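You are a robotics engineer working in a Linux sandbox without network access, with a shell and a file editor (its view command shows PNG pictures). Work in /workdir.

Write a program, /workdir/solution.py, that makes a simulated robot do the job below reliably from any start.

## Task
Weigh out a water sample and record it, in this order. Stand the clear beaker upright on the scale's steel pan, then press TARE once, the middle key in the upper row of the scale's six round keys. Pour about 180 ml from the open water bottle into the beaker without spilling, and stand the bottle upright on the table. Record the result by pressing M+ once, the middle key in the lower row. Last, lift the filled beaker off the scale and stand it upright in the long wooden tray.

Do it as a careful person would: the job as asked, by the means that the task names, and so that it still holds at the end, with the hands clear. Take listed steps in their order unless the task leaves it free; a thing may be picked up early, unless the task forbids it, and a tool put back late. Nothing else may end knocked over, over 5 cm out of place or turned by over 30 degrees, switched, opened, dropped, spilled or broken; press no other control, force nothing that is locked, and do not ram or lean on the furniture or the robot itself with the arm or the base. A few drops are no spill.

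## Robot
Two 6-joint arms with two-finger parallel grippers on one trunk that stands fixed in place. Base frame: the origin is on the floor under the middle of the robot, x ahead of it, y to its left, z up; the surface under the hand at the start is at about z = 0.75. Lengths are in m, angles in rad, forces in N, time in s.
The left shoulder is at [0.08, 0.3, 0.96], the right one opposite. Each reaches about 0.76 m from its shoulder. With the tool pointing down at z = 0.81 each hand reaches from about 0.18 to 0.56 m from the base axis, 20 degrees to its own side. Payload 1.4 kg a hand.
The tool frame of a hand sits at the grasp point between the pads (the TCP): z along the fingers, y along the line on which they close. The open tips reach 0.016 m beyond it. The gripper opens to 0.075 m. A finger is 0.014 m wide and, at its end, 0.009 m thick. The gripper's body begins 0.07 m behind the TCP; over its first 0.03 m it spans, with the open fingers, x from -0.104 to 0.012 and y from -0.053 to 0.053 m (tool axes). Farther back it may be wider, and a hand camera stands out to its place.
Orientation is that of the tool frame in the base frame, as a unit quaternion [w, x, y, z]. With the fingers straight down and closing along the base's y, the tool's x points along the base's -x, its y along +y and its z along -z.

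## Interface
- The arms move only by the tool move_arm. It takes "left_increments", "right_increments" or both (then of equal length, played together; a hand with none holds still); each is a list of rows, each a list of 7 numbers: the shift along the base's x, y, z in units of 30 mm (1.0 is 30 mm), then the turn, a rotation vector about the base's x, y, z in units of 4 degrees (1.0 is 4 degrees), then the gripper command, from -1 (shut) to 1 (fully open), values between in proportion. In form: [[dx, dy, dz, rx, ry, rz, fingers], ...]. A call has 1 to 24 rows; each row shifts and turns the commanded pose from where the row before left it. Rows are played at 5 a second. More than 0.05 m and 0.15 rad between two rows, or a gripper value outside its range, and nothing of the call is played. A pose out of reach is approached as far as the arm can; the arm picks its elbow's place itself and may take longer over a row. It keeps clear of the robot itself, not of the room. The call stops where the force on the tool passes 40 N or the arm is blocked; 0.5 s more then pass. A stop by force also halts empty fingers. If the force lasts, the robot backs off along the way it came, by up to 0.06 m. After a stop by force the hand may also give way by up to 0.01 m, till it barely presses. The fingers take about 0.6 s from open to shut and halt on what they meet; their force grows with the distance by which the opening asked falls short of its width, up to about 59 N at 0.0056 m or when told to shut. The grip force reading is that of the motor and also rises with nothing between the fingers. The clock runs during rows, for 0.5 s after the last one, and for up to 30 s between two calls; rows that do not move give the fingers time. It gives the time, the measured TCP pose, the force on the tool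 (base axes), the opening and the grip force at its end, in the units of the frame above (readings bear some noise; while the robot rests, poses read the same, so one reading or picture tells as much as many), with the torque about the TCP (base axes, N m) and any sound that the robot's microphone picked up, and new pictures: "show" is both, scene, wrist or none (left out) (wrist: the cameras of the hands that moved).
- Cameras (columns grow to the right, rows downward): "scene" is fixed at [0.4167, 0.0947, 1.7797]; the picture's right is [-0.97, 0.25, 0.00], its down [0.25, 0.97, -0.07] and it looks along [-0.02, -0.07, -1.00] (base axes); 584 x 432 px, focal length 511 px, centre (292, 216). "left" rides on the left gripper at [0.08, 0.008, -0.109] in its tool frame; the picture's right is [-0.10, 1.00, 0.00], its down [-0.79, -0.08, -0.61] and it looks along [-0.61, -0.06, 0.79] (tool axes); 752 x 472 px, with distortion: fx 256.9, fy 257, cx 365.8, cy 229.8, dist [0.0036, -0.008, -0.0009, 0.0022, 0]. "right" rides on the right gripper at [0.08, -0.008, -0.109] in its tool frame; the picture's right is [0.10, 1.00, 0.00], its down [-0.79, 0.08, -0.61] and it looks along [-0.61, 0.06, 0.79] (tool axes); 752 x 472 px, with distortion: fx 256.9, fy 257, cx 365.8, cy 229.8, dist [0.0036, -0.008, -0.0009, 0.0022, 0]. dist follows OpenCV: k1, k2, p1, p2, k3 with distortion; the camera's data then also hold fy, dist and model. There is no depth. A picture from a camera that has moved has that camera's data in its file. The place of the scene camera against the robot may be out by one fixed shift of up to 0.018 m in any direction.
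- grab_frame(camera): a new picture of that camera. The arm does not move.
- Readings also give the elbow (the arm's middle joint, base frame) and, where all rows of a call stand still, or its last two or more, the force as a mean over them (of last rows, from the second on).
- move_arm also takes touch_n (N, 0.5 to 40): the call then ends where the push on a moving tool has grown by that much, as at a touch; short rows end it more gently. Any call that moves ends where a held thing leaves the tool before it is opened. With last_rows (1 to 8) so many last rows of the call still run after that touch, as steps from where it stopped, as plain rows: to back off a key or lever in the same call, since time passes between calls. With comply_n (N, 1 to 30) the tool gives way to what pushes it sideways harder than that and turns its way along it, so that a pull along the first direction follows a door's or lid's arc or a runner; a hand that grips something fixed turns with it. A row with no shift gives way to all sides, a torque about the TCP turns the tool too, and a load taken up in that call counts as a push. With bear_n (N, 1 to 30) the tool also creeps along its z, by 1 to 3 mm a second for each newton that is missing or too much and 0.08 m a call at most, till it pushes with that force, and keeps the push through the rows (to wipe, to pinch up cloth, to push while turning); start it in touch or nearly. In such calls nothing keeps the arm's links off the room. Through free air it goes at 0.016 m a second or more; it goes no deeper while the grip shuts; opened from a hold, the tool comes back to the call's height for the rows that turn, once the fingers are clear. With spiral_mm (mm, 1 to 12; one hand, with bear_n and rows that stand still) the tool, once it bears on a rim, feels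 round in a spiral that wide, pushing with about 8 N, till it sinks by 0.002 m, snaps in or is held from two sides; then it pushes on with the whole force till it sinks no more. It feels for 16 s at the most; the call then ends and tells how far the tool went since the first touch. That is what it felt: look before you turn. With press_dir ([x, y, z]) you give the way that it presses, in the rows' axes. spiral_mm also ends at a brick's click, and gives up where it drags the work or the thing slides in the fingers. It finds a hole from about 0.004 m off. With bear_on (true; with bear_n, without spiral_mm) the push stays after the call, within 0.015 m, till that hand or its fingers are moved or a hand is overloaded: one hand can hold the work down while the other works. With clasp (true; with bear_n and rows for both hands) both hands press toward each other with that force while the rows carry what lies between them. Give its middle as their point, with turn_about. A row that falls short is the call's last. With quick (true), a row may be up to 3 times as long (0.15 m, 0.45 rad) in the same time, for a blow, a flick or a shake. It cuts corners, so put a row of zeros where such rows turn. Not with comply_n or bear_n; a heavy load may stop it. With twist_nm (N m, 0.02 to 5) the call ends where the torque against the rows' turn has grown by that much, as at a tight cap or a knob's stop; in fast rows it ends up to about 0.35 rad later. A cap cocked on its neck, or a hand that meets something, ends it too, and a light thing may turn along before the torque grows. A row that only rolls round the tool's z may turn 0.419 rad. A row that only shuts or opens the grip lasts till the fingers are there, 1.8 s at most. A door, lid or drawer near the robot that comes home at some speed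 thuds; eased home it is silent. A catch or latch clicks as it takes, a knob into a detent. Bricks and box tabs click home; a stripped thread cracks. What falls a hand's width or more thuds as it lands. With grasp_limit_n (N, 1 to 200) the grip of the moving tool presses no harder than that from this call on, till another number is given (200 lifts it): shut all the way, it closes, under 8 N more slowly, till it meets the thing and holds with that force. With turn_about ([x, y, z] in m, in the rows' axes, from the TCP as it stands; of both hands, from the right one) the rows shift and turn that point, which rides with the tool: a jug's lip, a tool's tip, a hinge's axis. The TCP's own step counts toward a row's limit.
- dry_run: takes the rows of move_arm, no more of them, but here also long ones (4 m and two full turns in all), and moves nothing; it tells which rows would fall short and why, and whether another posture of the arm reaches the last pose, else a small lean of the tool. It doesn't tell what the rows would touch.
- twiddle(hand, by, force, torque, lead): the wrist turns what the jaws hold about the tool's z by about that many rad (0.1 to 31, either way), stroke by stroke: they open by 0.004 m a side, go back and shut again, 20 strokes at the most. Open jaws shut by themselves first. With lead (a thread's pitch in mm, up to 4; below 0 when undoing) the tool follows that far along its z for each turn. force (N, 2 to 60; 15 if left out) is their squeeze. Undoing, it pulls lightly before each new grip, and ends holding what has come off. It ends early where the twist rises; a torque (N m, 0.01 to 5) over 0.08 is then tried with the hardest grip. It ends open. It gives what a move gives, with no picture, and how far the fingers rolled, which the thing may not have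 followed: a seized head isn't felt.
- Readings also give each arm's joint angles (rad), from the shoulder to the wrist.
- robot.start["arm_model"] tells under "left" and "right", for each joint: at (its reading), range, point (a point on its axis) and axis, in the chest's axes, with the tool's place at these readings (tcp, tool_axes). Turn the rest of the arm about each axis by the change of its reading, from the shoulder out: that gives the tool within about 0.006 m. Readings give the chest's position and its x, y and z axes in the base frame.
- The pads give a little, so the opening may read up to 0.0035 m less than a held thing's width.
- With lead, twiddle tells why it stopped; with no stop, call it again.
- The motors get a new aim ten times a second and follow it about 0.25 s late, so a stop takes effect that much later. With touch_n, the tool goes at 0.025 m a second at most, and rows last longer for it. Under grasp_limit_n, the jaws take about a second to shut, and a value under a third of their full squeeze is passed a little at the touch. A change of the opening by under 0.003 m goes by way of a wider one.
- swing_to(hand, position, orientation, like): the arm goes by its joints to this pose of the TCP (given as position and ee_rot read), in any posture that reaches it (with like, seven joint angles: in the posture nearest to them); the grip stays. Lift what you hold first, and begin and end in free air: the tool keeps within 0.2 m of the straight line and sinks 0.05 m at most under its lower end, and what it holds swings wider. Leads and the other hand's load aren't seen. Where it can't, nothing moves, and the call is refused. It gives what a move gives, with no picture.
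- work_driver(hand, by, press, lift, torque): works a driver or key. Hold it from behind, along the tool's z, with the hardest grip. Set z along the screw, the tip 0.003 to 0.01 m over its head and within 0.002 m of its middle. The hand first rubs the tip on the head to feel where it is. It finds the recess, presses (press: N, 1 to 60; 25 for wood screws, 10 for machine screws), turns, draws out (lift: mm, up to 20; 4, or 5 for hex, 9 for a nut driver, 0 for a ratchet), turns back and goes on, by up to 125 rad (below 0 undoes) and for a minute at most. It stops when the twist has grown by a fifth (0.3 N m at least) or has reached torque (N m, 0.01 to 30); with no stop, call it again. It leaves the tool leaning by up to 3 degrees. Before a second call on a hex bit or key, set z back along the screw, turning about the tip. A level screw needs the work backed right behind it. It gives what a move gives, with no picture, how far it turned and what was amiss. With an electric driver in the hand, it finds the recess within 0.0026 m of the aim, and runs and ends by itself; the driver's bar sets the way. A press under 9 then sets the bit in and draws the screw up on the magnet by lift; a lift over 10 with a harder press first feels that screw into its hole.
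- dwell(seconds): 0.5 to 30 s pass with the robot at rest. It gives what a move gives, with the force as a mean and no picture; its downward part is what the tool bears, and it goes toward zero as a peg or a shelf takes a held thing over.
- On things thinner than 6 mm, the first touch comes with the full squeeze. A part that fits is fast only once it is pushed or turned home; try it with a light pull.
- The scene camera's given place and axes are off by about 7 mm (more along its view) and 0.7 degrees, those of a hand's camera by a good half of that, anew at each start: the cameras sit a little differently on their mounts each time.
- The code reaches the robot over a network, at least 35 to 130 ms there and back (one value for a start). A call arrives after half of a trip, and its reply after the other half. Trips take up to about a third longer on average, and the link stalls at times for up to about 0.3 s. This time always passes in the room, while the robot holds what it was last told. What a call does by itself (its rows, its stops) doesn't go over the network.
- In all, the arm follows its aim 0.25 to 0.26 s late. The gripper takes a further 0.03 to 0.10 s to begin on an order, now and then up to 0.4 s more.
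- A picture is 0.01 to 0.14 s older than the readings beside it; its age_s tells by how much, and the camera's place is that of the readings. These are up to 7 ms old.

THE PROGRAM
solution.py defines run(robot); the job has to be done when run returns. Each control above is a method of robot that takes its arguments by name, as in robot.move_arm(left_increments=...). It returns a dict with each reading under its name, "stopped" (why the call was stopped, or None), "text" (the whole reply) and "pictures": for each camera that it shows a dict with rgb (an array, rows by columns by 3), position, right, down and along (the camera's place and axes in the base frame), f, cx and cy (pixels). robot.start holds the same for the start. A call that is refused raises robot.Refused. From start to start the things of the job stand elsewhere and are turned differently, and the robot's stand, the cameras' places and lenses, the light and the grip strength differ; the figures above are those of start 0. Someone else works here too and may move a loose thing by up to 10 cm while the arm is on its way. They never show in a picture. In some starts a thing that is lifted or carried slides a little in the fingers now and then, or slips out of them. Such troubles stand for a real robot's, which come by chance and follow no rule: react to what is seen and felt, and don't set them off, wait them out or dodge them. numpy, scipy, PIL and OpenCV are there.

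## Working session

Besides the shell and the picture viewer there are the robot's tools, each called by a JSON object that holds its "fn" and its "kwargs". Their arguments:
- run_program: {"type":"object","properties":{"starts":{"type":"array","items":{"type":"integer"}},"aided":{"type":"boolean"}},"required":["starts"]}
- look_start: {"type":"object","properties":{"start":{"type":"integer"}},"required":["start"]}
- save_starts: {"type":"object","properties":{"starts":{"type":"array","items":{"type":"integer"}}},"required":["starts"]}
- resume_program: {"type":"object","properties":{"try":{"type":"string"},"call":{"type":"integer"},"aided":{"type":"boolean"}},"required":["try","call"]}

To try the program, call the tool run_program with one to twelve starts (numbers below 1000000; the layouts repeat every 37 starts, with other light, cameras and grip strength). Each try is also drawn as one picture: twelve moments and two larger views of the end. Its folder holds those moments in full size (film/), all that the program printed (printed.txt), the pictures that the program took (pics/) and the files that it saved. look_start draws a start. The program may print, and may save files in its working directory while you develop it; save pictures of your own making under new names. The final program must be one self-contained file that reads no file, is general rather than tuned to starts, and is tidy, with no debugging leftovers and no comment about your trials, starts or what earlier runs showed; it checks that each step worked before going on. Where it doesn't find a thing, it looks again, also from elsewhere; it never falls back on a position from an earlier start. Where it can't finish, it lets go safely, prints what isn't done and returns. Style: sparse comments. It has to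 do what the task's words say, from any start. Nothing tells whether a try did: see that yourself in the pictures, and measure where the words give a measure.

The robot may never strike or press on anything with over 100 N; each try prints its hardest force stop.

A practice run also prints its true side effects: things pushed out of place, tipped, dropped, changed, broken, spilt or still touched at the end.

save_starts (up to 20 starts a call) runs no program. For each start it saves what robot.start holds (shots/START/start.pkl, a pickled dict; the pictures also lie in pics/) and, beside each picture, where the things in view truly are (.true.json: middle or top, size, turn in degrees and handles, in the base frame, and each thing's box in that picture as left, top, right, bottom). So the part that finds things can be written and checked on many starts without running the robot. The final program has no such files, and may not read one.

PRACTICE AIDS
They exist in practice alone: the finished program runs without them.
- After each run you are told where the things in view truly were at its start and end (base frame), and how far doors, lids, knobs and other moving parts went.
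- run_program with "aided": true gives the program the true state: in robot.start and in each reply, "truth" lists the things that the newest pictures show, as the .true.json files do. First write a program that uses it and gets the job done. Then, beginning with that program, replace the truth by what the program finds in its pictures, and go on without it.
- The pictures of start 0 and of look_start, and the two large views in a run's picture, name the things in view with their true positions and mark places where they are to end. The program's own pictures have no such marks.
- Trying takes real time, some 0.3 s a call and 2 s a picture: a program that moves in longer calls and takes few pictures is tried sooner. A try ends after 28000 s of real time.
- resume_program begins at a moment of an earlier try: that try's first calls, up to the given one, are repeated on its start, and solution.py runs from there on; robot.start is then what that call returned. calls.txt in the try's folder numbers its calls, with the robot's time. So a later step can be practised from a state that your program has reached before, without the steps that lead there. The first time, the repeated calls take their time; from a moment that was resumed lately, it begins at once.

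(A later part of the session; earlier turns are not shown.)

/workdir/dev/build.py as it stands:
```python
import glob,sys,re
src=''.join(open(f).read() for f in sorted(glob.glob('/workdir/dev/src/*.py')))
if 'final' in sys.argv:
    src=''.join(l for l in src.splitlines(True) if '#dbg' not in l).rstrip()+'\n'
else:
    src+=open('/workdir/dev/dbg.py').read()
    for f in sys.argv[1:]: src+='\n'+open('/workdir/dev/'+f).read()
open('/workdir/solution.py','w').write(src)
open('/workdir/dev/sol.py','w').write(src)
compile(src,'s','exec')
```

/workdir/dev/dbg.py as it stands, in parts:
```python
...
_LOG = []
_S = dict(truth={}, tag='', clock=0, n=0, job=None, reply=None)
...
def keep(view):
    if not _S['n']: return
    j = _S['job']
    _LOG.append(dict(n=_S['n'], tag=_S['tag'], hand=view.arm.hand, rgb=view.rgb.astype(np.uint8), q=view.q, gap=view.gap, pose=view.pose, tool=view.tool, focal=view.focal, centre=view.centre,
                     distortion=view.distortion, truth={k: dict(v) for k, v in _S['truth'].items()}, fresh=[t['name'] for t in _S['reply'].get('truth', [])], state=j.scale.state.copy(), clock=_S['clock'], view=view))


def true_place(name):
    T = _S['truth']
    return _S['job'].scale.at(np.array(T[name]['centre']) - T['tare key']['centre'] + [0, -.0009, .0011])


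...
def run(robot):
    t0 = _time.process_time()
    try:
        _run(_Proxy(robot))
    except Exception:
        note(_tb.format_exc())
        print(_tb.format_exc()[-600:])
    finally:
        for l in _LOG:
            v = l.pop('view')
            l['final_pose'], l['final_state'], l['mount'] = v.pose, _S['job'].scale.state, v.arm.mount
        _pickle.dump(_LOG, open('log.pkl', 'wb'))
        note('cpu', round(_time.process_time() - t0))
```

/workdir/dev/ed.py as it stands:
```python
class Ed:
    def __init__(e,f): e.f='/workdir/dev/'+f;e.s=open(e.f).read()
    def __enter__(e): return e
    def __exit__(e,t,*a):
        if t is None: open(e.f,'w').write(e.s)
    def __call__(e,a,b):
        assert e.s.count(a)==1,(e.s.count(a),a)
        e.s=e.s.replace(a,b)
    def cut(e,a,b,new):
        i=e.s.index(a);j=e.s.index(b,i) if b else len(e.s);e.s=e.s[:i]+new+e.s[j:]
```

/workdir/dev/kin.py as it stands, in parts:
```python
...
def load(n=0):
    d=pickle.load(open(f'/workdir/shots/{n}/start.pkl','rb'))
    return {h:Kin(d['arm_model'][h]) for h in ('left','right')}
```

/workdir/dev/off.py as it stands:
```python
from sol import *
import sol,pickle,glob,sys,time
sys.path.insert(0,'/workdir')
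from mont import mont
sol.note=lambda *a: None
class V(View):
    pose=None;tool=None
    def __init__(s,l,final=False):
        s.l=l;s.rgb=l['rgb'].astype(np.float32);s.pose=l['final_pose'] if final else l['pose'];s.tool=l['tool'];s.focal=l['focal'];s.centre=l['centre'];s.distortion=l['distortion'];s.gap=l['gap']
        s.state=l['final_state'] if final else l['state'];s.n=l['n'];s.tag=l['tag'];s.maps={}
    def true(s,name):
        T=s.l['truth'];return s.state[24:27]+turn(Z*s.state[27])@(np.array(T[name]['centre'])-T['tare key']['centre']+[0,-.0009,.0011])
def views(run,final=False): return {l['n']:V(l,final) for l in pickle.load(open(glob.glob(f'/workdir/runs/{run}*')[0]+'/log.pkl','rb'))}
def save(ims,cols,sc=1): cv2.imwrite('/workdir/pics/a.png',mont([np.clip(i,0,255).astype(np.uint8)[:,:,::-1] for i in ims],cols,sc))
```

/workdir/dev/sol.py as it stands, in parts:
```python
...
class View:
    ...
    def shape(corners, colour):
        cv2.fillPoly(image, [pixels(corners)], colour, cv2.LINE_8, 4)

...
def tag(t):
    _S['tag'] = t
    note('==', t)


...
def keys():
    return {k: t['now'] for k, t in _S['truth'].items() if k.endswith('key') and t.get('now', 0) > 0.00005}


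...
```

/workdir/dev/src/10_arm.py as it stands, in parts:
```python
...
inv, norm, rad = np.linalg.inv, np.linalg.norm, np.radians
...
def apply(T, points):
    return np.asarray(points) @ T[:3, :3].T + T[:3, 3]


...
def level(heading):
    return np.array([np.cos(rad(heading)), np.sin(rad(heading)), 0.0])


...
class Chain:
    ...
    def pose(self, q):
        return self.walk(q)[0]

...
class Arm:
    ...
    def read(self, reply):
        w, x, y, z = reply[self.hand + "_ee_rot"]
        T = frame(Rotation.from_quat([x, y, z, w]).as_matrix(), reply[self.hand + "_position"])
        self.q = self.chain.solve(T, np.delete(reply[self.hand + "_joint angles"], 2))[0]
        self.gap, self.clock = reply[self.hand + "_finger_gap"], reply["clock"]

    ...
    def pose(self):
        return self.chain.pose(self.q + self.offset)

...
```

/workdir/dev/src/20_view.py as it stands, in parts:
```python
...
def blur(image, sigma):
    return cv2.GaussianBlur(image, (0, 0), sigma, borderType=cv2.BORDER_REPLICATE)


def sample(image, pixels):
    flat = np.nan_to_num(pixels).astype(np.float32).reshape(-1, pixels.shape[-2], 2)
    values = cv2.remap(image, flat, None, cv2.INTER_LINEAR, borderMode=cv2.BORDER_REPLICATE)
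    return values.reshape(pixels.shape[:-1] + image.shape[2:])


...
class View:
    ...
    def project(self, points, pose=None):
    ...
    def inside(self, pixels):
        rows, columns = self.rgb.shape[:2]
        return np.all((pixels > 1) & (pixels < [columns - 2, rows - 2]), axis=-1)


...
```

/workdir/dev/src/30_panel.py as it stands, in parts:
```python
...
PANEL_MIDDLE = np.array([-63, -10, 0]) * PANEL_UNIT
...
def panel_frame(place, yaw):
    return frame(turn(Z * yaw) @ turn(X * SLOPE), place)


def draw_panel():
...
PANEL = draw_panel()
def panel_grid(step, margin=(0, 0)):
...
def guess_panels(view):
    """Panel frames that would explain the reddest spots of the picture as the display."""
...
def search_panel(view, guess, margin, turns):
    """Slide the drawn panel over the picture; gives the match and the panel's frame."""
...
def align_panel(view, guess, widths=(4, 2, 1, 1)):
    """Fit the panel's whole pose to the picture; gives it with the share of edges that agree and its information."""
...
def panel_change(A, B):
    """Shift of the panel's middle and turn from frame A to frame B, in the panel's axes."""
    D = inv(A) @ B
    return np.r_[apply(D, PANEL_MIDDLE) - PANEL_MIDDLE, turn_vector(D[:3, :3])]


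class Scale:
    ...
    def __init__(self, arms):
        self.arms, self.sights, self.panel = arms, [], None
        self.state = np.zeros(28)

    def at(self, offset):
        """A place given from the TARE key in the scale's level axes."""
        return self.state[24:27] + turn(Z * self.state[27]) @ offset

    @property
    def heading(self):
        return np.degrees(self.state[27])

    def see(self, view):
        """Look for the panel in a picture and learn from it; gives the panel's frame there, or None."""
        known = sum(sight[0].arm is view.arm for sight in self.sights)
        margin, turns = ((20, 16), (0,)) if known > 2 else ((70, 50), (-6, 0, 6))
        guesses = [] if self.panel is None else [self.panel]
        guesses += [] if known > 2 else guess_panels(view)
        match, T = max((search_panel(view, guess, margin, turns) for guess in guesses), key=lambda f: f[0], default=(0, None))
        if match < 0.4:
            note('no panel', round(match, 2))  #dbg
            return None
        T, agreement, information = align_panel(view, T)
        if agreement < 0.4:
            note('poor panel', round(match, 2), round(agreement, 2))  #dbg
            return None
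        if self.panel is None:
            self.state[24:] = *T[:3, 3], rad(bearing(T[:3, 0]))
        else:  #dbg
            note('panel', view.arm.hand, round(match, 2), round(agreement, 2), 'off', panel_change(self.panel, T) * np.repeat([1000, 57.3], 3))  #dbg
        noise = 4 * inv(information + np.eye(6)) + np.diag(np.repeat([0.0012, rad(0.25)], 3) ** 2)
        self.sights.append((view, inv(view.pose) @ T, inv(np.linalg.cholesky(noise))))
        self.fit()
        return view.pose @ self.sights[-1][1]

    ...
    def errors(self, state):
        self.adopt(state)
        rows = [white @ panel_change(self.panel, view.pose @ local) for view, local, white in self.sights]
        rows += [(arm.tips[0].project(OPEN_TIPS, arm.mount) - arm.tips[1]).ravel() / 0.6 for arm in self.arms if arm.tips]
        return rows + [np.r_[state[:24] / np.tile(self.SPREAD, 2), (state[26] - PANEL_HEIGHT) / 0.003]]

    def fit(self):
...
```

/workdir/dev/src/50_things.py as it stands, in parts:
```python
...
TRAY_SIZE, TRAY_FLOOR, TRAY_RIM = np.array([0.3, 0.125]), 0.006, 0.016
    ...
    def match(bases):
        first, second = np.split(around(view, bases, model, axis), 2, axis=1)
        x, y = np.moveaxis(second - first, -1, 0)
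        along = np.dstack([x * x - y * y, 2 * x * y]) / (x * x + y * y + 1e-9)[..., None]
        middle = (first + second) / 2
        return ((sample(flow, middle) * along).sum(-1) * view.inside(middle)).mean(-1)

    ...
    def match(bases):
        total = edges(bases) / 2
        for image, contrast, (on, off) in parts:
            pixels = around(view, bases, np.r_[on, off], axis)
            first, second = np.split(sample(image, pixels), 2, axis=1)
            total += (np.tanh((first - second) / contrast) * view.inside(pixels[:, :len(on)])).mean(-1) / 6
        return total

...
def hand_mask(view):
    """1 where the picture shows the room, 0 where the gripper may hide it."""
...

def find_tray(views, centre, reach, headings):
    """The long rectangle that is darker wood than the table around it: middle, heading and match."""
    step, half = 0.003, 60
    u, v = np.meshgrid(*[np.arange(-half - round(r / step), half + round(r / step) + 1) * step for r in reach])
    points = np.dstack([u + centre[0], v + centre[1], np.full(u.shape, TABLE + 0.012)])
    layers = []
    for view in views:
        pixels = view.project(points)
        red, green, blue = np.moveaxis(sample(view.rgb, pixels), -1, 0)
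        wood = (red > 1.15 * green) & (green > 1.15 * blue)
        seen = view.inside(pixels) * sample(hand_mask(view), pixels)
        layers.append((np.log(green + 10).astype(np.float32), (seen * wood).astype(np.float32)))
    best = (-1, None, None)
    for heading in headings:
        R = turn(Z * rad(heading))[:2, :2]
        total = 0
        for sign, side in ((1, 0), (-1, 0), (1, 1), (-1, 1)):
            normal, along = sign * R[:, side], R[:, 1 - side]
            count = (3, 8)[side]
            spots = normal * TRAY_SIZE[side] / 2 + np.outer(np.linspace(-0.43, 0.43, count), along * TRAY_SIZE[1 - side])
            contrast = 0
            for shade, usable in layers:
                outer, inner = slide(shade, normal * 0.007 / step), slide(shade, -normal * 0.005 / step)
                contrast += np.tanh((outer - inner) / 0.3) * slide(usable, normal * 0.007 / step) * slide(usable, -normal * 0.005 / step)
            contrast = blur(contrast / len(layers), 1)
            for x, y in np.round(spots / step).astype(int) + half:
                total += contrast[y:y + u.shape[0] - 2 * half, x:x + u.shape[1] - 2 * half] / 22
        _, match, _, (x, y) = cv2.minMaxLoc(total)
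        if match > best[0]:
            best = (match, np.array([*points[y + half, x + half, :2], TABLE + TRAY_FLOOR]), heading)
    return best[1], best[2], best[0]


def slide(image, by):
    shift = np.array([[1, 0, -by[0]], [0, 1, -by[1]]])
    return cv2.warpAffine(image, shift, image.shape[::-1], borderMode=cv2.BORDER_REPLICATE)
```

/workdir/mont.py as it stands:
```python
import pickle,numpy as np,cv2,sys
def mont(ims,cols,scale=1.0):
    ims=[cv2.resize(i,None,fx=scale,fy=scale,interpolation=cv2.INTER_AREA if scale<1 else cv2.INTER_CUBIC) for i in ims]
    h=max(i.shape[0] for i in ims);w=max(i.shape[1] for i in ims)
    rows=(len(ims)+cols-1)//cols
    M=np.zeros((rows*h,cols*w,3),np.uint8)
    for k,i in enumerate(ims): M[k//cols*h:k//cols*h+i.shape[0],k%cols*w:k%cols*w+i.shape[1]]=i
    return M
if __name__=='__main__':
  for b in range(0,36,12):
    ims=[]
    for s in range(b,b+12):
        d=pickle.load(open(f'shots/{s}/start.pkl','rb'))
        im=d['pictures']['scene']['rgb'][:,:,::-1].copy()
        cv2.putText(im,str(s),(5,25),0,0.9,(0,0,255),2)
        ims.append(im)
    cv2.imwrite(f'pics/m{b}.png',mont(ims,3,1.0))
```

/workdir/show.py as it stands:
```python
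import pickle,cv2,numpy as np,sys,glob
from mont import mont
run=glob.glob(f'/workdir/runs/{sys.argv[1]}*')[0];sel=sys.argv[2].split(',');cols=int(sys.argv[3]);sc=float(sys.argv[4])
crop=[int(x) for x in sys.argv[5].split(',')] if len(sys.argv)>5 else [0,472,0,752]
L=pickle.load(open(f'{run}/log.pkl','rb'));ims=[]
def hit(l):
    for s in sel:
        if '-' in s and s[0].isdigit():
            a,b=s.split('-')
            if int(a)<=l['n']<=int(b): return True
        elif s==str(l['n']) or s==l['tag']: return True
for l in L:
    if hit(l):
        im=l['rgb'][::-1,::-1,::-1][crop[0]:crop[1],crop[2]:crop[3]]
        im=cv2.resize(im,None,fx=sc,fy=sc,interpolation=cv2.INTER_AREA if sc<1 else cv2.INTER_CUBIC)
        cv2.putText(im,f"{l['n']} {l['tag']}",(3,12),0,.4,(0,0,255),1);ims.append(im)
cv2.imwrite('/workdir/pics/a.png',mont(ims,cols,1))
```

```bash
cd /workdir; cat runs/014_start2/out.txt | cut -c1-200; grep -h "poor panel\|no panel" runs/01[34]*/out.txt | wc -l; for d in runs/01[34]*; do echo $d; grep -h "poor panel\|no panel\| panel " $d/out.txt | awk '{printf "%s%s ", $1, ($3=="poor"? "P"$6 : ($3=="no"? "N"$5: "a"$6))}'; echo; done
```

```text
[0 0s] == survey
[1 2s]    l 6 at [ 393  299 1014] err [-0.1 -0.9 -0.6] [-0.3 -0.   0.2] gap 0.075 F [0.9, -0.4, -2.3] head pan, tilt: [0.253, 1.096]
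[2 4s]    r 7 at [ 399 -303 1014] err [-0.4 -0.1 -1. ] [0.1 0.1 0.1] gap 0.0751 F [0.0, -0.1, -2.0] head pan, tilt: [0.253, 1.096]
[3 7s]    r 11 at [ 451 -200 1014] err [ 1.   0.3 -0.7] [-0.   0.1 -0. ] gap 0.0751 F [-4.4, -1.4, -1.7] head pan, tilt: [0.253, 1.096]
[4 7s] poor panel 0.71 0.35
[5 9s]    r 6 at [ 420 -100 1014] err [-0.1 -0.4 -0.8] [-0.1  0.   0.2] gap 0.0751 F [-2.9, -2.0, -1.8] head pan, tilt: [0.253, 1.096]
[6 9s] poor panel 0.57 0.23
[7 13s]    r 11 at [ 500 -250 1015] err [-0.2 -0.2 -0.3] [ 0.  -0.2 -0.3] gap 0.0751 F [-6.8, 1.6, -3.9] head pan, tilt: [0.253, 1.096]
[8 13s] poor panel 0.76 0.33
[9 17s]    r 15 at [ 419 -250 1015] err [-0.5 -0.  -0.2] [ 0.2 -0.1  0.5] gap 0.0751 F [3.3, -0.3, 1.5] head pan, tilt: [0.253, 1.096]
[10 17s] poor panel 0.69 0.31
[11 20s]    r 9 at [ 420 -250 1013] err [ 0.5  0.1 -1.6] [-0.4 -0.1  0.2] gap 0.0751 F [-3.3, -1.9, -1.4] head pan, tilt: [0.253, 1.096]
[12 20s] poor panel 0.42 0.29
[12 20s] FAILED the scale was not found Traceback (most recent call last):
  File "solution.py", line 1191, in run
    step()
    ~~~~^^
  File "solution.py", line 831, in survey
    raise Failed("the scale was not found")
<run_path>.Failed: the scale was not found

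[12 20s] cpu 4
38
runs/013_start0
[6a0.56 [8a0.53 [10a0.66 [12a0.51 [14P0.24 [16a0.45 [18P0.29 [20a0.49 [84a0.6 [90a0.55 [94a0.52 [102a0.6 [107a0.6 [192a0.58 [194a0.54 [198a0.51 [201a0.51 [209a0.64 
runs/013_start33
[6a0.68 [8a0.59 [10a0.7 [12a0.61 [14a0.56 [16a0.67 [18a0.69 [20a0.56 [86a0.62 [92a0.57 [96a0.54 [99a0.51 [107a0.66 [112a0.65 [199a0.59 [201a0.55 [203a0.53 [211a0.66 
runs/014_start1
[4P0.31 [8P0.39 [10a0.43 [12a0.5 [14P0.3 [16P0.37 [18a0.46 [20a0.5 [22P0.3 [85a0.6 [91a0.54 [94a0.5 [97a0.47 [105a0.6 [110a0.58 [195a0.56 [198a0.51 [200a0.48 [208a0.57 
runs/014_start15
[4P0.33 [8a0.55 [10a0.51 [12a0.57 [14P0.4 [16a0.49 [18a0.59 [20a0.62 [22P0.27 [88P0.22 [90N0.07 [92a0.4 [98a0.55 [102a0.46 [106a0.47 [109a0.47 [117N0.24 [119N0.08 [121a0.46 [126N0.34 [128N0.12 [130a0.45 [217a0.59 [221a0.46 [229N0.31 [231N0.07 [233a0.52 
runs/014_start2
[4P0.35 [6P0.23 [8P0.33 [10P0.31 [12P0.29 
runs/014_start3
[6a0.67 [8a0.57 [10a0.68 [12a0.58 [14a0.57 [16a0.65 [18a0.66 [20P0.19 [85a0.44 [91a0.47 [95a0.44 [98a0.44 [100a0.43 [108P0.32 [110P0.23 [112a0.63 [117P0.37 [119P0.24 [121a0.61 [238a0.51 [240a0.46 [244a0.42 [252a0.41 
runs/014_start35
[4P0.37 [8a0.45 [10a0.44 [12a0.53 [14P0.34 [16P0.34 [18P0.27 [20a0.47 [22P0.28 [88a0.56 [94a0.54 [97a0.51 [101a0.49 [109a0.56 [114a0.56 [231a0.55 [234a0.51 [238a0.47 [246a0.6 
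runs/014_start4
[6a0.67 [8a0.59 [10a0.7 [12a0.52 [14a0.57 [16a0.57 [18a0.69 [20a0.55 [87a0.58 [93a0.57 [97a0.52 [101a0.51 [104a0.49 [107a0.5 [115a0.59 [120a0.58 [209a0.6 [211a0.55 [214a0.52 [222a0.57 
runs/014_start7
[4P0.36 [8a0.51 [10P0.33 [12a0.51 [14P0.31 [16a0.5 [18a0.57 [20a0.6 [22a0.45 [87a0.67 [93a0.56 [97a0.51 [100a0.5 [108a0.61 [114a0.56 [118a0.51 [122a0.48 [130a0.62 [135a0.63 [220a0.58 [224a0.52 [227a0.5 
runs/014_start9
[6a0.52 [8a0.5 [10a0.57 [12P0.39 [14a0.44 [16a0.58 [18a0.48 [20P0.24 [86a0.6 [92a0.55 [96a0.55 [100a0.53 [108a0.6 [113a0.61 [200a0.55 [203a0.53 [205a0.52 [213a0.6 
```

```bash
cd /workdir/dev; cat > e1.py <<'E'
from ed import Ed
with Ed('dbg.py') as e:
    e("rgb=view.rgb.astype(np.uint8), q","png=cv2.imencode('.png', view.rgb.astype(np.uint8), [cv2.IMWRITE_PNG_COMPRESSION, 1])[1], q")
    e(", clock=_S['clock'], view=view))",", clock=_S['clock']))\n    l = _LOG[-1]\n    l['file'] = f\"v{len(_LOG):03d}.png\"\n    open(l['file'], 'wb').write(l.pop('png').tobytes())")
    e("""            v = l.pop('view')
            l['final_pose'], l['final_state'], l['mount'] = v.pose, _S['job'].scale.state, v.arm.mount""","""            arm = getattr(_S['job'], l['hand'])
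            l['final_pose'], l['final_state'], l['mount'] = arm.chain.pose(l['q'] + arm.offset) @ arm.mount, _S['job'].scale.state, arm.mount""")
with Ed('off.py') as e:
    e("s.rgb=l['rgb'].astype(np.float32)","s._rgb=None")
    e("    def true(s,name):","""    @property
    def rgb(s):
        if s._rgb is None: s._rgb=s.l['rgb'] if 'rgb' in s.l else cv2.imread(s.l['dir']+'/'+s.l['file'])
        return s._rgb.astype(np.float32)
    def true(s,name):""")
    e.cut("def views(","def save","""def views(run,final=False):
    d=(glob.glob(f'/workdir/runs/{run}')+glob.glob(f'/workdir/runs/{run}*'))[0]
    return {l['n']:V(dict(l,dir=d),final) for l in pickle.load(open(d+'/log.pkl','rb'))}
""")
with Ed('../show.py') as e:
    e("run=glob.glob(f'/workdir/runs/{sys.argv[1]}*')[0]","run=(glob.glob(f'/workdir/runs/{sys.argv[1]}')+glob.glob(f'/workdir/runs/{sys.argv[1]}*'))[0]")
    e("im=l['rgb'][::-1","im=(l['rgb'] if 'rgb' in l else cv2.imread(run+'/'+l['file']))[::-1")
with Ed('src/30_panel.py') as e:
    e("known = sum(sight[0].arm is view.arm for sight in self.sights)","known = sum(sight[0] is view.arm for sight in self.sights)")
    e("""        self.sights.append((view, inv(view.pose) @ T, inv(np.linalg.cholesky(noise))))
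        self.fit()
        return view.pose @ self.sights[-1][1]""","""        local = inv(view.pose) @ T
        self.sights.append((view.arm, view.q, local, inv(np.linalg.cholesky(noise))))
        self.fit()
        return view.pose @ local""")
    e("rows = [white @ panel_change(self.panel, view.pose @ local) for view, local, white in self.sights]","rows = [white @ panel_change(self.panel, arm.chain.pose(q + arm.offset) @ arm.mount @ local) for arm, q, local, white in self.sights]")
E
python e1.py && python build.py
cat > t60.py <<'E'
from off import *
import re
ims=[]
for run in ['013_start0','014_start1','014_start15','014_start2','014_start3','014_start35','014_start9']:
    VV=views(run,True)
    txt=open(f'/workdir/runs/{run}/out.txt').read()
    for n in re.findall(r'\[(\d+) \S+ (?:poor|no) panel',txt):
        v=VV[int(n)]
        if run=='014_start2': T=panel_frame(np.array(v.l['truth']['tare key']['centre']),0)
        else: T=panel_frame(v.state[24:27],v.state[27])
        im=sample(v.rgb,v.project(apply(T,panel_grid(1,(10,10)))))
        im=np.ascontiguousarray(im);cv2.putText(im,run[9:]+' '+n,(2,12),0,.4,(255,255,0),1)
        ims.append(im)
save(ims,5,1.3)
E
python t60.py
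```

```text
(no output)
```

View /workdir/pics/a.png

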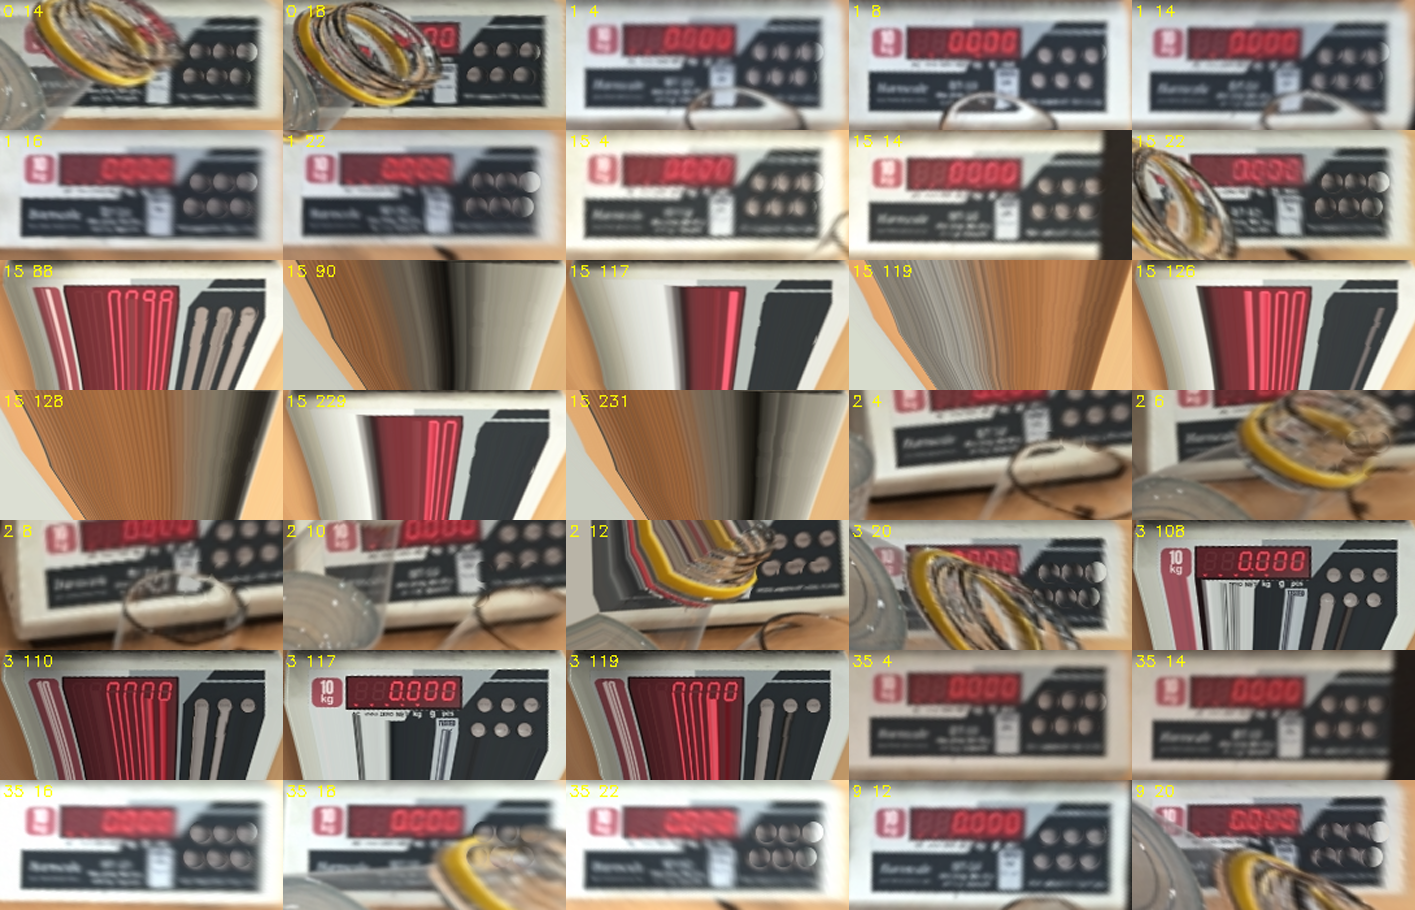

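```bash
cd /workdir/dev; cat > e2.py <<'E'
from ed import Ed
with Ed('src/30_panel.py') as e:
    e("""    T = guess
    for width in widths:
        wanted = blur(PANEL[..., 1], width)
""","""    corner, along_u, along_v = view.project(apply(guess, PANEL_MIDDLE + 0.001 * np.array([0 * X, X, Y])), eye)
    softness = SOFT * norm(inv(np.c_[along_u - corner, along_v - corner] + 1e-6 * np.eye(2)), axis=1).clip(0, 5)
    T = guess
    for width in widths:
        wanted = cv2.GaussianBlur(blur(PANEL[..., 1], width), (0, 0), softness[0], sigmaY=softness[1])
""")
    e("PANEL = draw_panel()\n","PANEL = draw_panel()\nSOFT = 1.0\n")
E
python e2.py; python build.py
cat > t61.py <<'E'
from off import *
import re
for run in ['013_start0','014_start1','014_start15','014_start2','014_start35','014_start9']:
    VV=views(run,True)
    txt=open(f'/workdir/runs/{run}/out.txt').read()
    ns=[int(n) for n in re.findall(r'\[(\d+) \S+ (?:poor )?panel',txt)]
    out={s:[] for s in (0.01,0.7,1.0,1.4)}
    for n in ns[:11]:
        v=VV[n]
        if run=='014_start2':
            m,T=max((search_panel(v,g,(70,50),(-6,0,6)) for g in guess_panels(v)),key=lambda f:f[0]);P=T
        else:
            P=panel_frame(v.state[24:27],v.state[27]);m,T=search_panel(v,P,(20,16),(0,))
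        for s in out:
            sol.SOFT=s
            A,a,inf=align_panel(v,T);c=panel_change(P,A)
            out[s].append(f'{n}:{a:.2f}({norm(c[:3])*1000:.0f},{norm(c[3:])*57.3:.1f})')
    print(run)
    for s in out: print('  ',s,*out[s])
E
python t61.py
```

```text
013_start0
   0.01 6:0.56(3,0.7) 8:0.53(2,0.6) 10:0.66(1,0.7) 12:0.51(4,1.0) 14:0.24(2,0.4) 16:0.45(1,0.1) 18:0.29(2,0.4) 20:0.49(2,0.3) 84:0.60(2,0.6) 90:0.55(1,0.7) 94:0.52(1,0.7)
   0.7 6:0.70(3,0.6) 8:0.62(2,0.6) 10:0.76(1,0.6) 12:0.69(4,1.0) 14:0.41(1,0.5) 16:0.62(1,0.1) 18:0.39(2,0.3) 20:0.72(3,0.3) 84:0.61(2,0.7) 90:0.56(1,0.7) 94:0.52(1,0.7)
   1.0 6:0.63(3,0.7) 8:0.57(2,0.6) 10:0.69(1,0.5) 12:0.60(4,1.0) 14:0.41(1,0.4) 16:0.59(1,0.1) 18:0.40(2,0.3) 20:0.66(3,0.3) 84:0.58(1,0.8) 90:0.56(1,0.7) 94:0.52(1,0.7)
   1.4 6:0.51(4,1.0) 8:0.48(2,0.7) 10:0.56(1,0.6) 12:0.49(3,1.1) 14:0.36(1,0.5) 16:0.50(1,0.1) 18:0.36(2,0.2) 20:0.54(3,0.4) 84:0.52(1,1.0) 90:0.53(1,0.7) 94:0.50(1,0.7)
014_start1
   0.01 4:0.31(7,1.4) 8:0.39(5,1.4) 10:0.43(4,0.3) 12:0.50(3,0.4) 14:0.30(5,1.1) 16:0.37(2,0.4) 18:0.46(2,0.2) 20:0.50(1,0.2) 22:0.30(4,0.3) 85:0.60(1,0.5) 91:0.54(1,0.4)
   0.7 4:0.62(7,0.6) 8:0.65(4,0.8) 10:0.63(4,0.3) 12:0.74(3,0.3) 14:0.63(5,0.6) 16:0.68(2,0.4) 18:0.72(1,0.1) 20:0.70(1,0.2) 22:0.64(4,0.3) 85:0.65(1,0.5) 91:0.55(1,0.4)
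   1.0 4:0.69(6,0.4) 8:0.70(4,0.7) 10:0.67(4,0.4) 12:0.76(3,0.3) 14:0.69(5,0.5) 16:0.75(2,0.4) 18:0.76(1,0.2) 20:0.74(1,0.2) 22:0.73(5,0.3) 85:0.66(2,0.5) 91:0.57(1,0.4)
   1.4 4:0.64(6,0.4) 8:0.64(4,0.9) 10:0.62(4,0.5) 12:0.69(3,0.2) 14:0.65(5,0.5) 16:0.71(3,0.3) 18:0.72(1,0.2) 20:0.71(1,0.2) 22:0.72(5,0.3) 85:0.62(2,0.6) 91:0.56(1,0.4)
014_start15
   0.01 4:0.33(7,0.7) 8:0.55(3,0.4) 10:0.51(2,0.2) 12:0.57(3,0.4) 14:0.40(4,0.9) 16:0.49(0,0.3) 18:0.59(2,0.3) 20:0.62(1,0.3) 22:0.27(2,0.2) 88:0.22(3,1.7) 92:0.40(3,1.2)
   0.7 4:0.76(7,0.3) 8:0.75(3,0.4) 10:0.67(2,0.1) 12:0.77(3,0.4) 14:0.72(4,0.7) 16:0.75(1,0.2) 18:0.77(2,0.2) 20:0.75(1,0.3) 22:0.49(2,0.2) 88:0.23(3,1.7) 92:0.42(3,1.1)
   1.0 4:0.78(7,0.3) 8:0.75(3,0.4) 10:0.68(3,0.1) 12:0.77(3,0.4) 14:0.70(4,0.7) 16:0.71(1,0.2) 18:0.73(2,0.2) 20:0.72(1,0.3) 22:0.50(2,0.2) 88:0.23(3,1.8) 92:0.42(3,1.3)
   1.4 4:0.69(6,0.3) 8:0.64(3,0.6) 10:0.60(3,0.1) 12:0.67(3,0.3) 14:0.59(3,0.7) 16:0.60(2,0.2) 18:0.61(2,0.2) 20:0.61(1,0.3) 22:0.44(2,0.2) 88:0.23(3,1.9) 92:0.40(4,1.7)
014_start2
   0.01 4:0.35(38,2.5) 6:0.23(40,1.9) 8:0.33(30,3.6) 10:0.31(55,1.8) 12:0.29(11,3.6)
   0.7 4:0.69(39,2.4) 6:0.47(38,2.3) 8:0.69(32,3.1) 10:0.55(55,1.9) 12:0.33(11,3.6)
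   1.0 4:0.66(38,2.5) 6:0.48(36,2.4) 8:0.68(31,3.2) 10:0.54(55,1.9) 12:0.34(12,3.5)
   1.4 4:0.56(37,2.7) 6:0.43(33,2.8) 8:0.59(31,3.4) 10:0.48(54,1.8) 12:0.33(12,3.4)
014_start35
   0.01 4:0.37(5,0.7) 8:0.45(2,0.6) 10:0.44(2,0.4) 12:0.53(3,0.4) 14:0.34(3,0.9) 16:0.34(2,0.8) 18:0.27(4,0.6) 20:0.47(1,0.3) 22:0.28(4,0.5) 88:0.56(1,0.6) 94:0.54(1,0.6)
   0.7 4:0.75(5,0.2) 8:0.75(2,0.5) 10:0.66(2,0.2) 12:0.74(3,0.4) 14:0.69(3,0.5) 16:0.67(3,0.7) 18:0.44(4,0.6) 20:0.67(1,0.2) 22:0.62(4,0.5) 88:0.60(1,0.6) 94:0.55(1,0.6)
   1.0 4:0.81(5,0.2) 8:0.80(2,0.5) 10:0.70(3,0.3) 12:0.78(3,0.3) 14:0.73(3,0.6) 16:0.75(3,0.7) 18:0.48(3,0.6) 20:0.74(0,0.1) 22:0.73(4,0.6) 88:0.60(1,0.7) 94:0.57(1,0.5)
   1.4 4:0.74(6,0.2) 8:0.72(3,0.6) 10:0.64(3,0.4) 12:0.71(3,0.2) 14:0.65(3,0.6) 16:0.72(3,0.6) 18:0.46(2,0.8) 20:0.72(0,0.1) 22:0.73(5,0.5) 88:0.58(1,0.8) 94:0.56(1,0.5)
014_start9
   0.01 6:0.52(3,0.3) 8:0.50(2,0.5) 10:0.57(2,0.5) 12:0.39(3,0.6) 14:0.44(2,0.3) 16:0.58(4,0.4) 18:0.48(1,0.6) 20:0.24(4,0.9) 86:0.60(2,0.6) 92:0.55(0,0.4) 96:0.55(1,0.3)
   0.7 6:0.77(3,0.5) 8:0.68(2,0.3) 10:0.78(2,0.5) 12:0.74(3,0.6) 14:0.66(2,0.4) 16:0.74(4,0.3) 18:0.61(1,0.6) 20:0.38(4,0.8) 86:0.63(2,0.6) 92:0.56(0,0.4) 96:0.56(1,0.3)
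   1.0 6:0.76(3,0.5) 8:0.69(2,0.2) 10:0.77(2,0.5) 12:0.75(3,0.6) 14:0.63(2,0.4) 16:0.68(4,0.3) 18:0.60(1,0.6) 20:0.38(4,0.8) 86:0.62(2,0.6) 92:0.57(0,0.4) 96:0.56(1,0.3)
   1.4 6:0.65(4,0.6) 8:0.60(3,0.2) 10:0.67(2,0.4) 12:0.65(3,0.5) 14:0.53(2,0.4) 16:0.56(4,0.3) 18:0.52(1,0.6) 20:0.35(4,0.8) 86:0.58(2,0.8) 92:0.55(0,0.4) 96:0.55(1,0.3)
```

```bash
cd /workdir/dev; sed -i 's/softness = SOFT \*/softness = 0.9 */; /^SOFT = 1.0/d' src/30_panel.py; python build.py; cat > t62.py <<'E'
from off import *
ims=[]
for run in ['014_start1','014_start35']:
    VV=views(run,True)
    L=[v for v in VV.values() if v.tag=='tray' or (v.l['hand']=='left' and v.n>200 and v.tag.startswith('beaker'))]
    print(run,[(v.n,v.l['hand'],v.tag) for v in L])
    ims+=[v.rgb[::-1,::-1] for v in L][:5]
    ims.append(cv2.resize(cv2.imread(f'../runs/{run}/pics/000_scene.png')[:,:,::-1],(638,472)))
save(ims,3,.62)
E
python t62.py; python - <<'E'
import json,glob,numpy as np
R=[]
for s in range(37):
    T={t['name']:t for g in glob.glob(f'/workdir/shots/{s}/pics/*.true.json') for t in json.load(open(g))['things']}
    k=np.array(T['tare key']['centre'][:2]);f=lambda n:np.round((np.array(T[n]['centre'][:2])-k)*1000).astype(int)
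    R.append([s,*np.round(k*1000).astype(int),*f('wooden weight tray'),T['wooden weight tray']['yaw'],*f('lab beaker'),*f('water bottle')])
print(np.array(R).astype(int).tolist()); print(T.keys())
E
```

```text
014_start1 [(210, 'right', 'tray'), (212, 'right', 'tray'), (214, 'left', 'tray'), (236, 'left', 'beaker lift'), (239, 'left', 'beaker lift')]
014_start35 [(248, 'right', 'tray'), (250, 'right', 'tray'), (252, 'left', 'tray'), (275, 'left', 'beaker lift'), (278, 'left', 'beaker lift')]
[[0, 650, 47, -110, -257, 0, -132, -107, -253, -33], [1, 650, 47, -110, -257, 0, -81, -109, -259, 43], [2, 700, 47, -110, -257, 0, -92, -120, -256, -135], [3, 650, 97, -110, -257, 0, 61, -139, -229, 6], [4, 650, 47, -192, -246, -4, 77, -119, -274, -105], [5, 650, 97, -103, -244, 178, -89, -103, -250, -115], [6, 650, 47, -110, -257, 0, -31, -110, -262, -17], [7, 650, 47, -182, -249, 177, 37, -212, -174, -117], [8, 650, 47, -110, -257, 0, -125, -108, -271, -25], [9, 600, 47, -110, -257, 0, -85, -132, -231, -2], [10, 700, 47, -80, -243, 178, -72, -109, -238, -122], [11, 650, 97, -110, -257, 0, 4, -120, -246, 19], [12, 650, 47, -110, -257, 0, 0, -130, -258, 35], [13, 600, 47, -110, -257, 0, -83, -114, -225, -131], [14, 650, 97, -47, -243, -179, -125, -105, -243, 7], [15, 700, 97, -110, -257, 0, 6, -108, -265, 14], [16, 650, 47, -110, -257, 0, -134, -116, -246, -46], [17, 600, 47, -110, -257, 0, -6, -134, -240, -116], [18, 650, 47, -110, -257, 0, -26, -137, -155, -139], [19, 700, 47, -110, -257, 0, -27, -112, -244, -71], [20, 650, 47, -110, -257, 0, -38, -112, -235, -54], [21, 650, 47, -110, -257, 0, 42, -119, -231, -110], [22, 650, 97, -110, -257, 0, 30, -109, -204, -107], [23, 700, 47, -110, -257, 0, 26, -120, -224, -128], [24, 600, 47, -110, -257, 0, -70, -107, -224, -38], [25, 600,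 47, -134, -244, 1, 7, -99, -232, 10], [26, 600, 47, -110, -257, 0, -7, -117, -245, 25], [27, 700, 47, -110, -257, 0, -74, -125, -240, -135], [28, 650, 47, -110, -257, 0, -62, -118, -224, -117], [29, 650, 47, -110, -257, 0, -58, -128, -251, 13], [30, 700, 47, -110, -257, 0, -9, -123, -246, -127], [31, 700, 97, -110, -257, 0, -157, -134, -252, -7], [32, 650, 47, -110, -257, 0, -95, -116, -240, 3], [33, 650, 47, -51, -222, -90, 72, -99, -271, -131], [34, 650, 47, -110, -257, 0, -110, -122, -267, -90], [35, 650, 47, -110, -257, 0, 97, -108, -264, -95], [36, 600, 47, -110, -257, 0, 59, -105, -140, -147]]
dict_keys(['lab beaker', 'weighing surface', 'tare key', 'water bottle', 'work table', 'memory plus key', 'weight tray', 'steel weighing bowl', 'scale power switch', 'wooden weight tray', 'steel scale pan', 'bench scale', 'ballast tub', 'nut'])
```

View /workdir/pics/a.png

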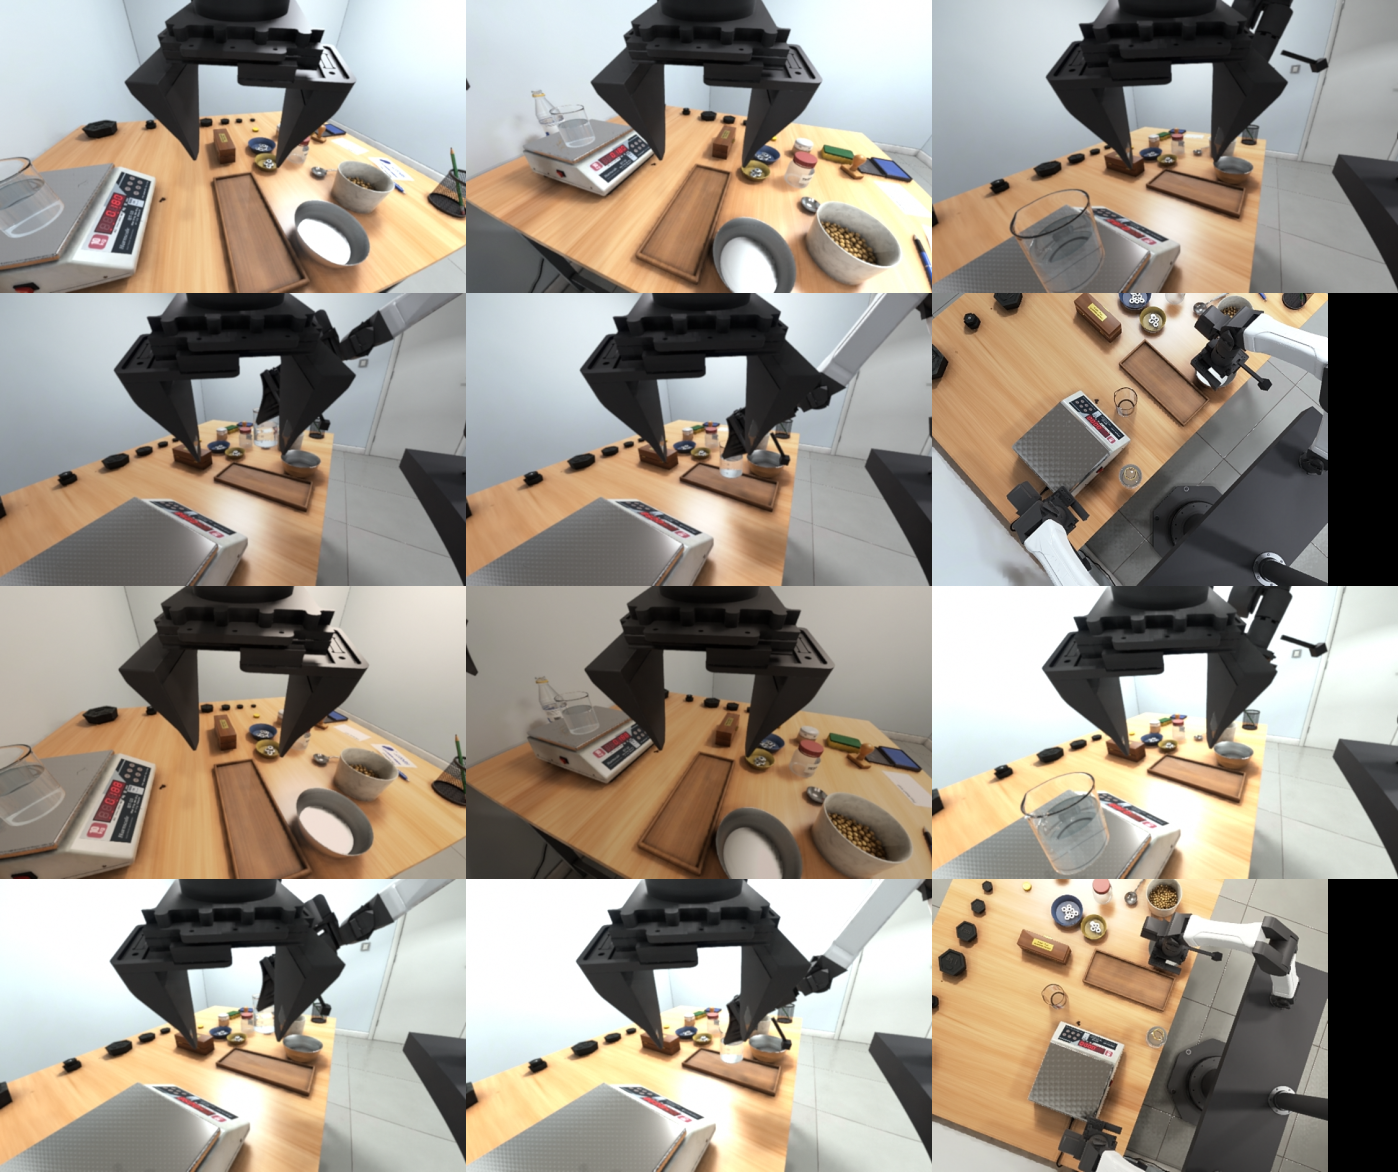

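```bash
cd /workdir/dev; cat > e3.py <<'E'
from ed import Ed
with Ed('src/50_things.py') as e:
    e.cut("def find_tray(","def slide(",'''def find_tray(views, centre, reach, headings):
    """The long rectangle that is darker wood than the table around it: middle of its floor, heading and match."""
    step, half = 0.003, 60
    u, v = np.meshgrid(*[np.arange(-half - round(r / step), half + round(r / step) + 1) * step for r in reach])
    ground = np.dstack([u + centre[0], v + centre[1], np.full(u.shape, centre[2] - TRAY_FLOOR)])
    layers = []
    for view in views:
        for height, facing in ((0.001, 1), (TRAY_RIM, -1)):
            pixels = view.project(ground + height * Z)
            red, green, blue = np.moveaxis(sample(view.rgb, pixels), -1, 0)
            seen = view.inside(pixels) * sample(hand_mask(view), pixels)
            brown = seen * (red > 1.15 * green) * (green > 1.1 * blue)
            warm = seen * (red > green) * (green > 1.07 * blue)
            layers.append((np.log(green + 10), brown, warm, facing * (view.pose[:3, 3] - ground)))
    best = (-1, None, None)
    for heading in headings:
        total = 0
        for quarter in range(4):
            outward, along = level(heading + 90 * quarter), level(heading + 90 * quarter + 90)
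            depth, length = np.roll(TRAY_SIZE, quarter)
            off, contrast = outward * 0.005 / step, 0
            for shade, brown, warm, sight in layers:
                darker = np.tanh((slide(shade, off) - slide(shade, -off)) / 0.5)
                contrast += darker * slide(warm, off) * slide(brown, -off) * (sight @ outward > 0)
            contrast = blur(contrast / len(views), 1)
            spots = outward * depth / 2 + np.outer(np.linspace(-0.43, 0.43, (3, 8)[quarter % 2]), along * length)
            for x, y, _ in np.round(spots / step).astype(int) + half:
                total += contrast[y:y + u.shape[0] - 2 * half, x:x + u.shape[1] - 2 * half] / 22
        _, match, _, (x, y) = cv2.minMaxLoc(total)
        if match > best[0]:
            best = (match, ground[y + half, x + half] + TRAY_FLOOR * Z, heading)
    return best[1], best[2], best[0]


''')
E
python e3.py; python build.py; cat > t63.py <<'E'
from off import *
for run in ['013_start0','013_start33','014_start1','014_start3','014_start4','014_start9','014_start15','014_start35']:
    VV=views(run,True)
    n0=min(v.n for v in VV.values() if v.tag=='tray')
    L=[v for v in VV.values() if v.tag=='tray' or (v.l['hand']=='left' and v.n>n0)]+[max((v for v in VV.values() if v.l['hand']=='right'),key=lambda v:v.n)]
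    o=[]
    for v in L:
        t=v.true('wooden weight tray');y=v.l['truth']['wooden weight tray']['yaw']
        c=v.state[24:27]+[-.1,-.25,-.07+.006];t0=time.time()
        p,h,m=find_tray([v],c,(.2,.15),range(0,180,6))
        p,h,m=find_tray([v],p,(.02,.02),range(h-4,h+5))
        o.append(f"{v.l['hand'][0]}{v.n} {((p-t)[:2]*1000).round().astype(int)} {(h-y-v.state[27]*57.3+90)%180-90:.0f} m{m:.2f}")
    print(run,' | '.join(o),round(time.time()-t0,2))
E
python t63.py
```

```text
013_start0 r211 [-10   6] -0 m0.58 | r213 [-10  -6] 1 m0.50 | l215 [-13   0] -1 m0.84 | l238 [-13   0] -1 m0.85 | l241 [-13   0] -1 m0.72 | l253 [-13   0] -1 m0.75 | r252 [-1  3] -1 m0.41 1.39
013_start33 r213 [-9  6] -2 m0.80 | r215 [-12   3] -1 m0.67 | l217 [-15   3] -2 m0.76 | l239 [-15   6] -2 m0.75 | l242 [-12   3] 0 m0.61 | l254 [-12   6] -2 m0.62 | r253 [-9 -3] -2 m0.67 0.75
014_start1 r210 [-14   3] -1 m0.56 | r212 [-11  -3] 1 m0.46 | l214 [-17  12] 0 m0.74 | l236 [-17  12] 0 m0.74 | l239 [-17  12] 0 m0.63 | l251 [-17  15] 0 m0.64 | r250 [-8  0] -3 m0.42 1.22
014_start3 r254 [-13   8] -0 m0.58 | r256 [-10  -4] -0 m0.63 | l258 [-16   8] -0 m0.86 | l280 [-16   8] -0 m0.85 | l283 [-19   8] -0 m0.71 | l295 [-16   8] -0 m0.74 | r294 [-7  2] 1 m0.51 1.32
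014_start4 r224 [-12   6] 1 m0.40 | r226 [-9  3] -2 m0.36 | l228 [-18  15] -1 m0.66 | l250 [-18  15] -1 m0.65 | l253 [-15  12] -1 m0.57 | l265 [-15  15] -1 m0.59 | r264 [-9  6] -0 m0.36 0.78
014_start9 r215 [-12   8] -0 m0.58 | r217 [-12  -4] 3 m0.48 | l219 [-21  17] 1 m0.71 | l241 [-21  14] 1 m0.73 | l244 [-21  17] 1 m0.61 | l256 [-21  17] 1 m0.63 | r255 [-9  2] -0 m0.45 0.95
014_start15 r235 [-10   3] -0 m0.52 | r237 [-13  -6] 1 m0.47 | l239 [-16   6] -1 m0.76 | l262 [-16   6] -1 m0.79 | l265 [-16   6] -1 m0.64 | l277 [-16   6] -1 m0.67 | r276 [-10   0] -1 m0.40 0.97
014_start35 r248 [-14   5] -0 m0.59 | r250 [-11  -4] 2 m0.49 | l252 [-20  11] -0 m0.67 | l275 [-20  11] -0 m0.72 | l278 [-20   8] 1 m0.57 | l290 [-20  11] -0 m0.60 | r289 [-8  2] -0 m0.46 1.38
```

```bash
cd /workdir/dev; cat > t64.py <<'E'
from off import *
for run in ['013_start0','013_start33','014_start1','014_start3','014_start4','014_start9','014_start15','014_start35']:
    VV=views(run,True);v=VV[max(VV)];T=v.l['truth']
    print(run,'heading',round(v.state[27]*57.3,1),'key err',((v.state[24:27]-T['tare key']['centre'])*1000).round(),'beaker-tray',((np.array(T['lab beaker']['centre'])-T['wooden weight tray']['centre'])*1000).round(),'off',np.degrees(v.state[12:18]).round(1))
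    print('    ',*[l for l in open(f'../runs/{run}/out.txt') if 'TRAY' in l],end='')
print(T['wooden weight tray'],T['weight tray'],T['bench scale'],T['steel scale pan'])
E
python t64.py
```

```text
013_start0 heading -0.9 key err [  2. -11.  -1.] beaker-tray [-6.  5. 45.] off [-1.5  1.3 -1.5  3.1 -0.2 -0.5]
     [213 271s] TRAY [ 530. -215.  756.] 0 match 0.51 error [-7.9  4.7 -2. ] 0.0
013_start33 heading -0.3 key err [-5. -1. -2.] beaker-tray [-9.  8. 45.] off [-1.3  1.1 -0.8  3.3 -2.2  2.6]
     [215 276s] TRAY [ 583. -171.  756.] 90 match 0.65 error [-10.1   6.2  -1.4] -90.0
014_start1 heading 0.8 key err [ 4.  5. -4.] beaker-tray [-12.   3.  45.] off [ 0.2  0.9 -0.9  0.4  1.   1.5]
     [212 280s] TRAY [ 533. -205.  756.] 0 match 0.57 error [-14.1   2.    1.1] 0.0
014_start3 heading 0.0 key err [ 8. -3. -3.] beaker-tray [-15.   7.  45.] off [ 0.1  1.5 -1.8  0.5  1.6 -3.3]
     [256 350s] TRAY [ 543. -144.  756.] 176 match 0.54 error [-13.    4.9   0. ] -4.0
014_start4 heading 1.1 key err [-7. 17. -3.] beaker-tray [-9.  7. 45.] off [-0.5  1.4 -1.1  2.2 -4.6  1.2]
     [226 290s] TRAY [ 446. -182.  756.] 177 match 0.4 error [-10.    4.6  -0.5] -4.0
014_start9 heading 1.5 key err [10. 16. -3.] beaker-tray [-13.   8.  45.] off [ 0.7  0.9 -1.5 -2.1 -0.9  2.3]
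     [217 274s] TRAY [ 496. -192.  756.] 0 match 0.47 error [-11.2   5.2  -0.1] 0.0
014_start15 heading -0.9 key err [  1. -11.  -1.] beaker-tray [-8.  4. 45.] off [-1.6  1.4 -1.5  4.4 -0.1  0.9]
     [237 320s] TRAY [ 579. -169.  756.] -1 match 0.55 error [-7.9  1.7 -2.6] 0.0
014_start35 heading 0.0 key err [11. -1. -4.] beaker-tray [-8.  6. 45.] off [-0.5  0.9 -1.2 -0.3 -0.5 -0.6]
     [250 347s] TRAY [ 540. -207.  756.] 0 match 0.54 error [-11.    4.9   0.4] 0.0
{'name': 'wooden weight tray', 'centre': [0.54, -0.21, 0.758], 'size': [0.3, 0.125, 0.016], 'yaw': 0.0, 'tilt': 0, 'foot_top_z': [0.75, 0.766]} {'name': 'weight tray', 'top': [0.54, -0.21, 0.756], 'size': [0.28, 0.106], 'yaw': 0.0} {'name': 'bench scale', 'centre': [0.588, 0.151, 0.802], 'size': [0.233, 0.289, 0.104], 'yaw': 0.0, 'tilt': 0, 'foot_top_z': [0.75, 0.854]} {'name': 'steel scale pan', 'centre': [0.588, 0.177, 0.851], 'size': [0.214, 0.192, 0.013], 'yaw': 0.0, 'tilt': 0, 'foot_top_z': [0.844, 0.857]}
```

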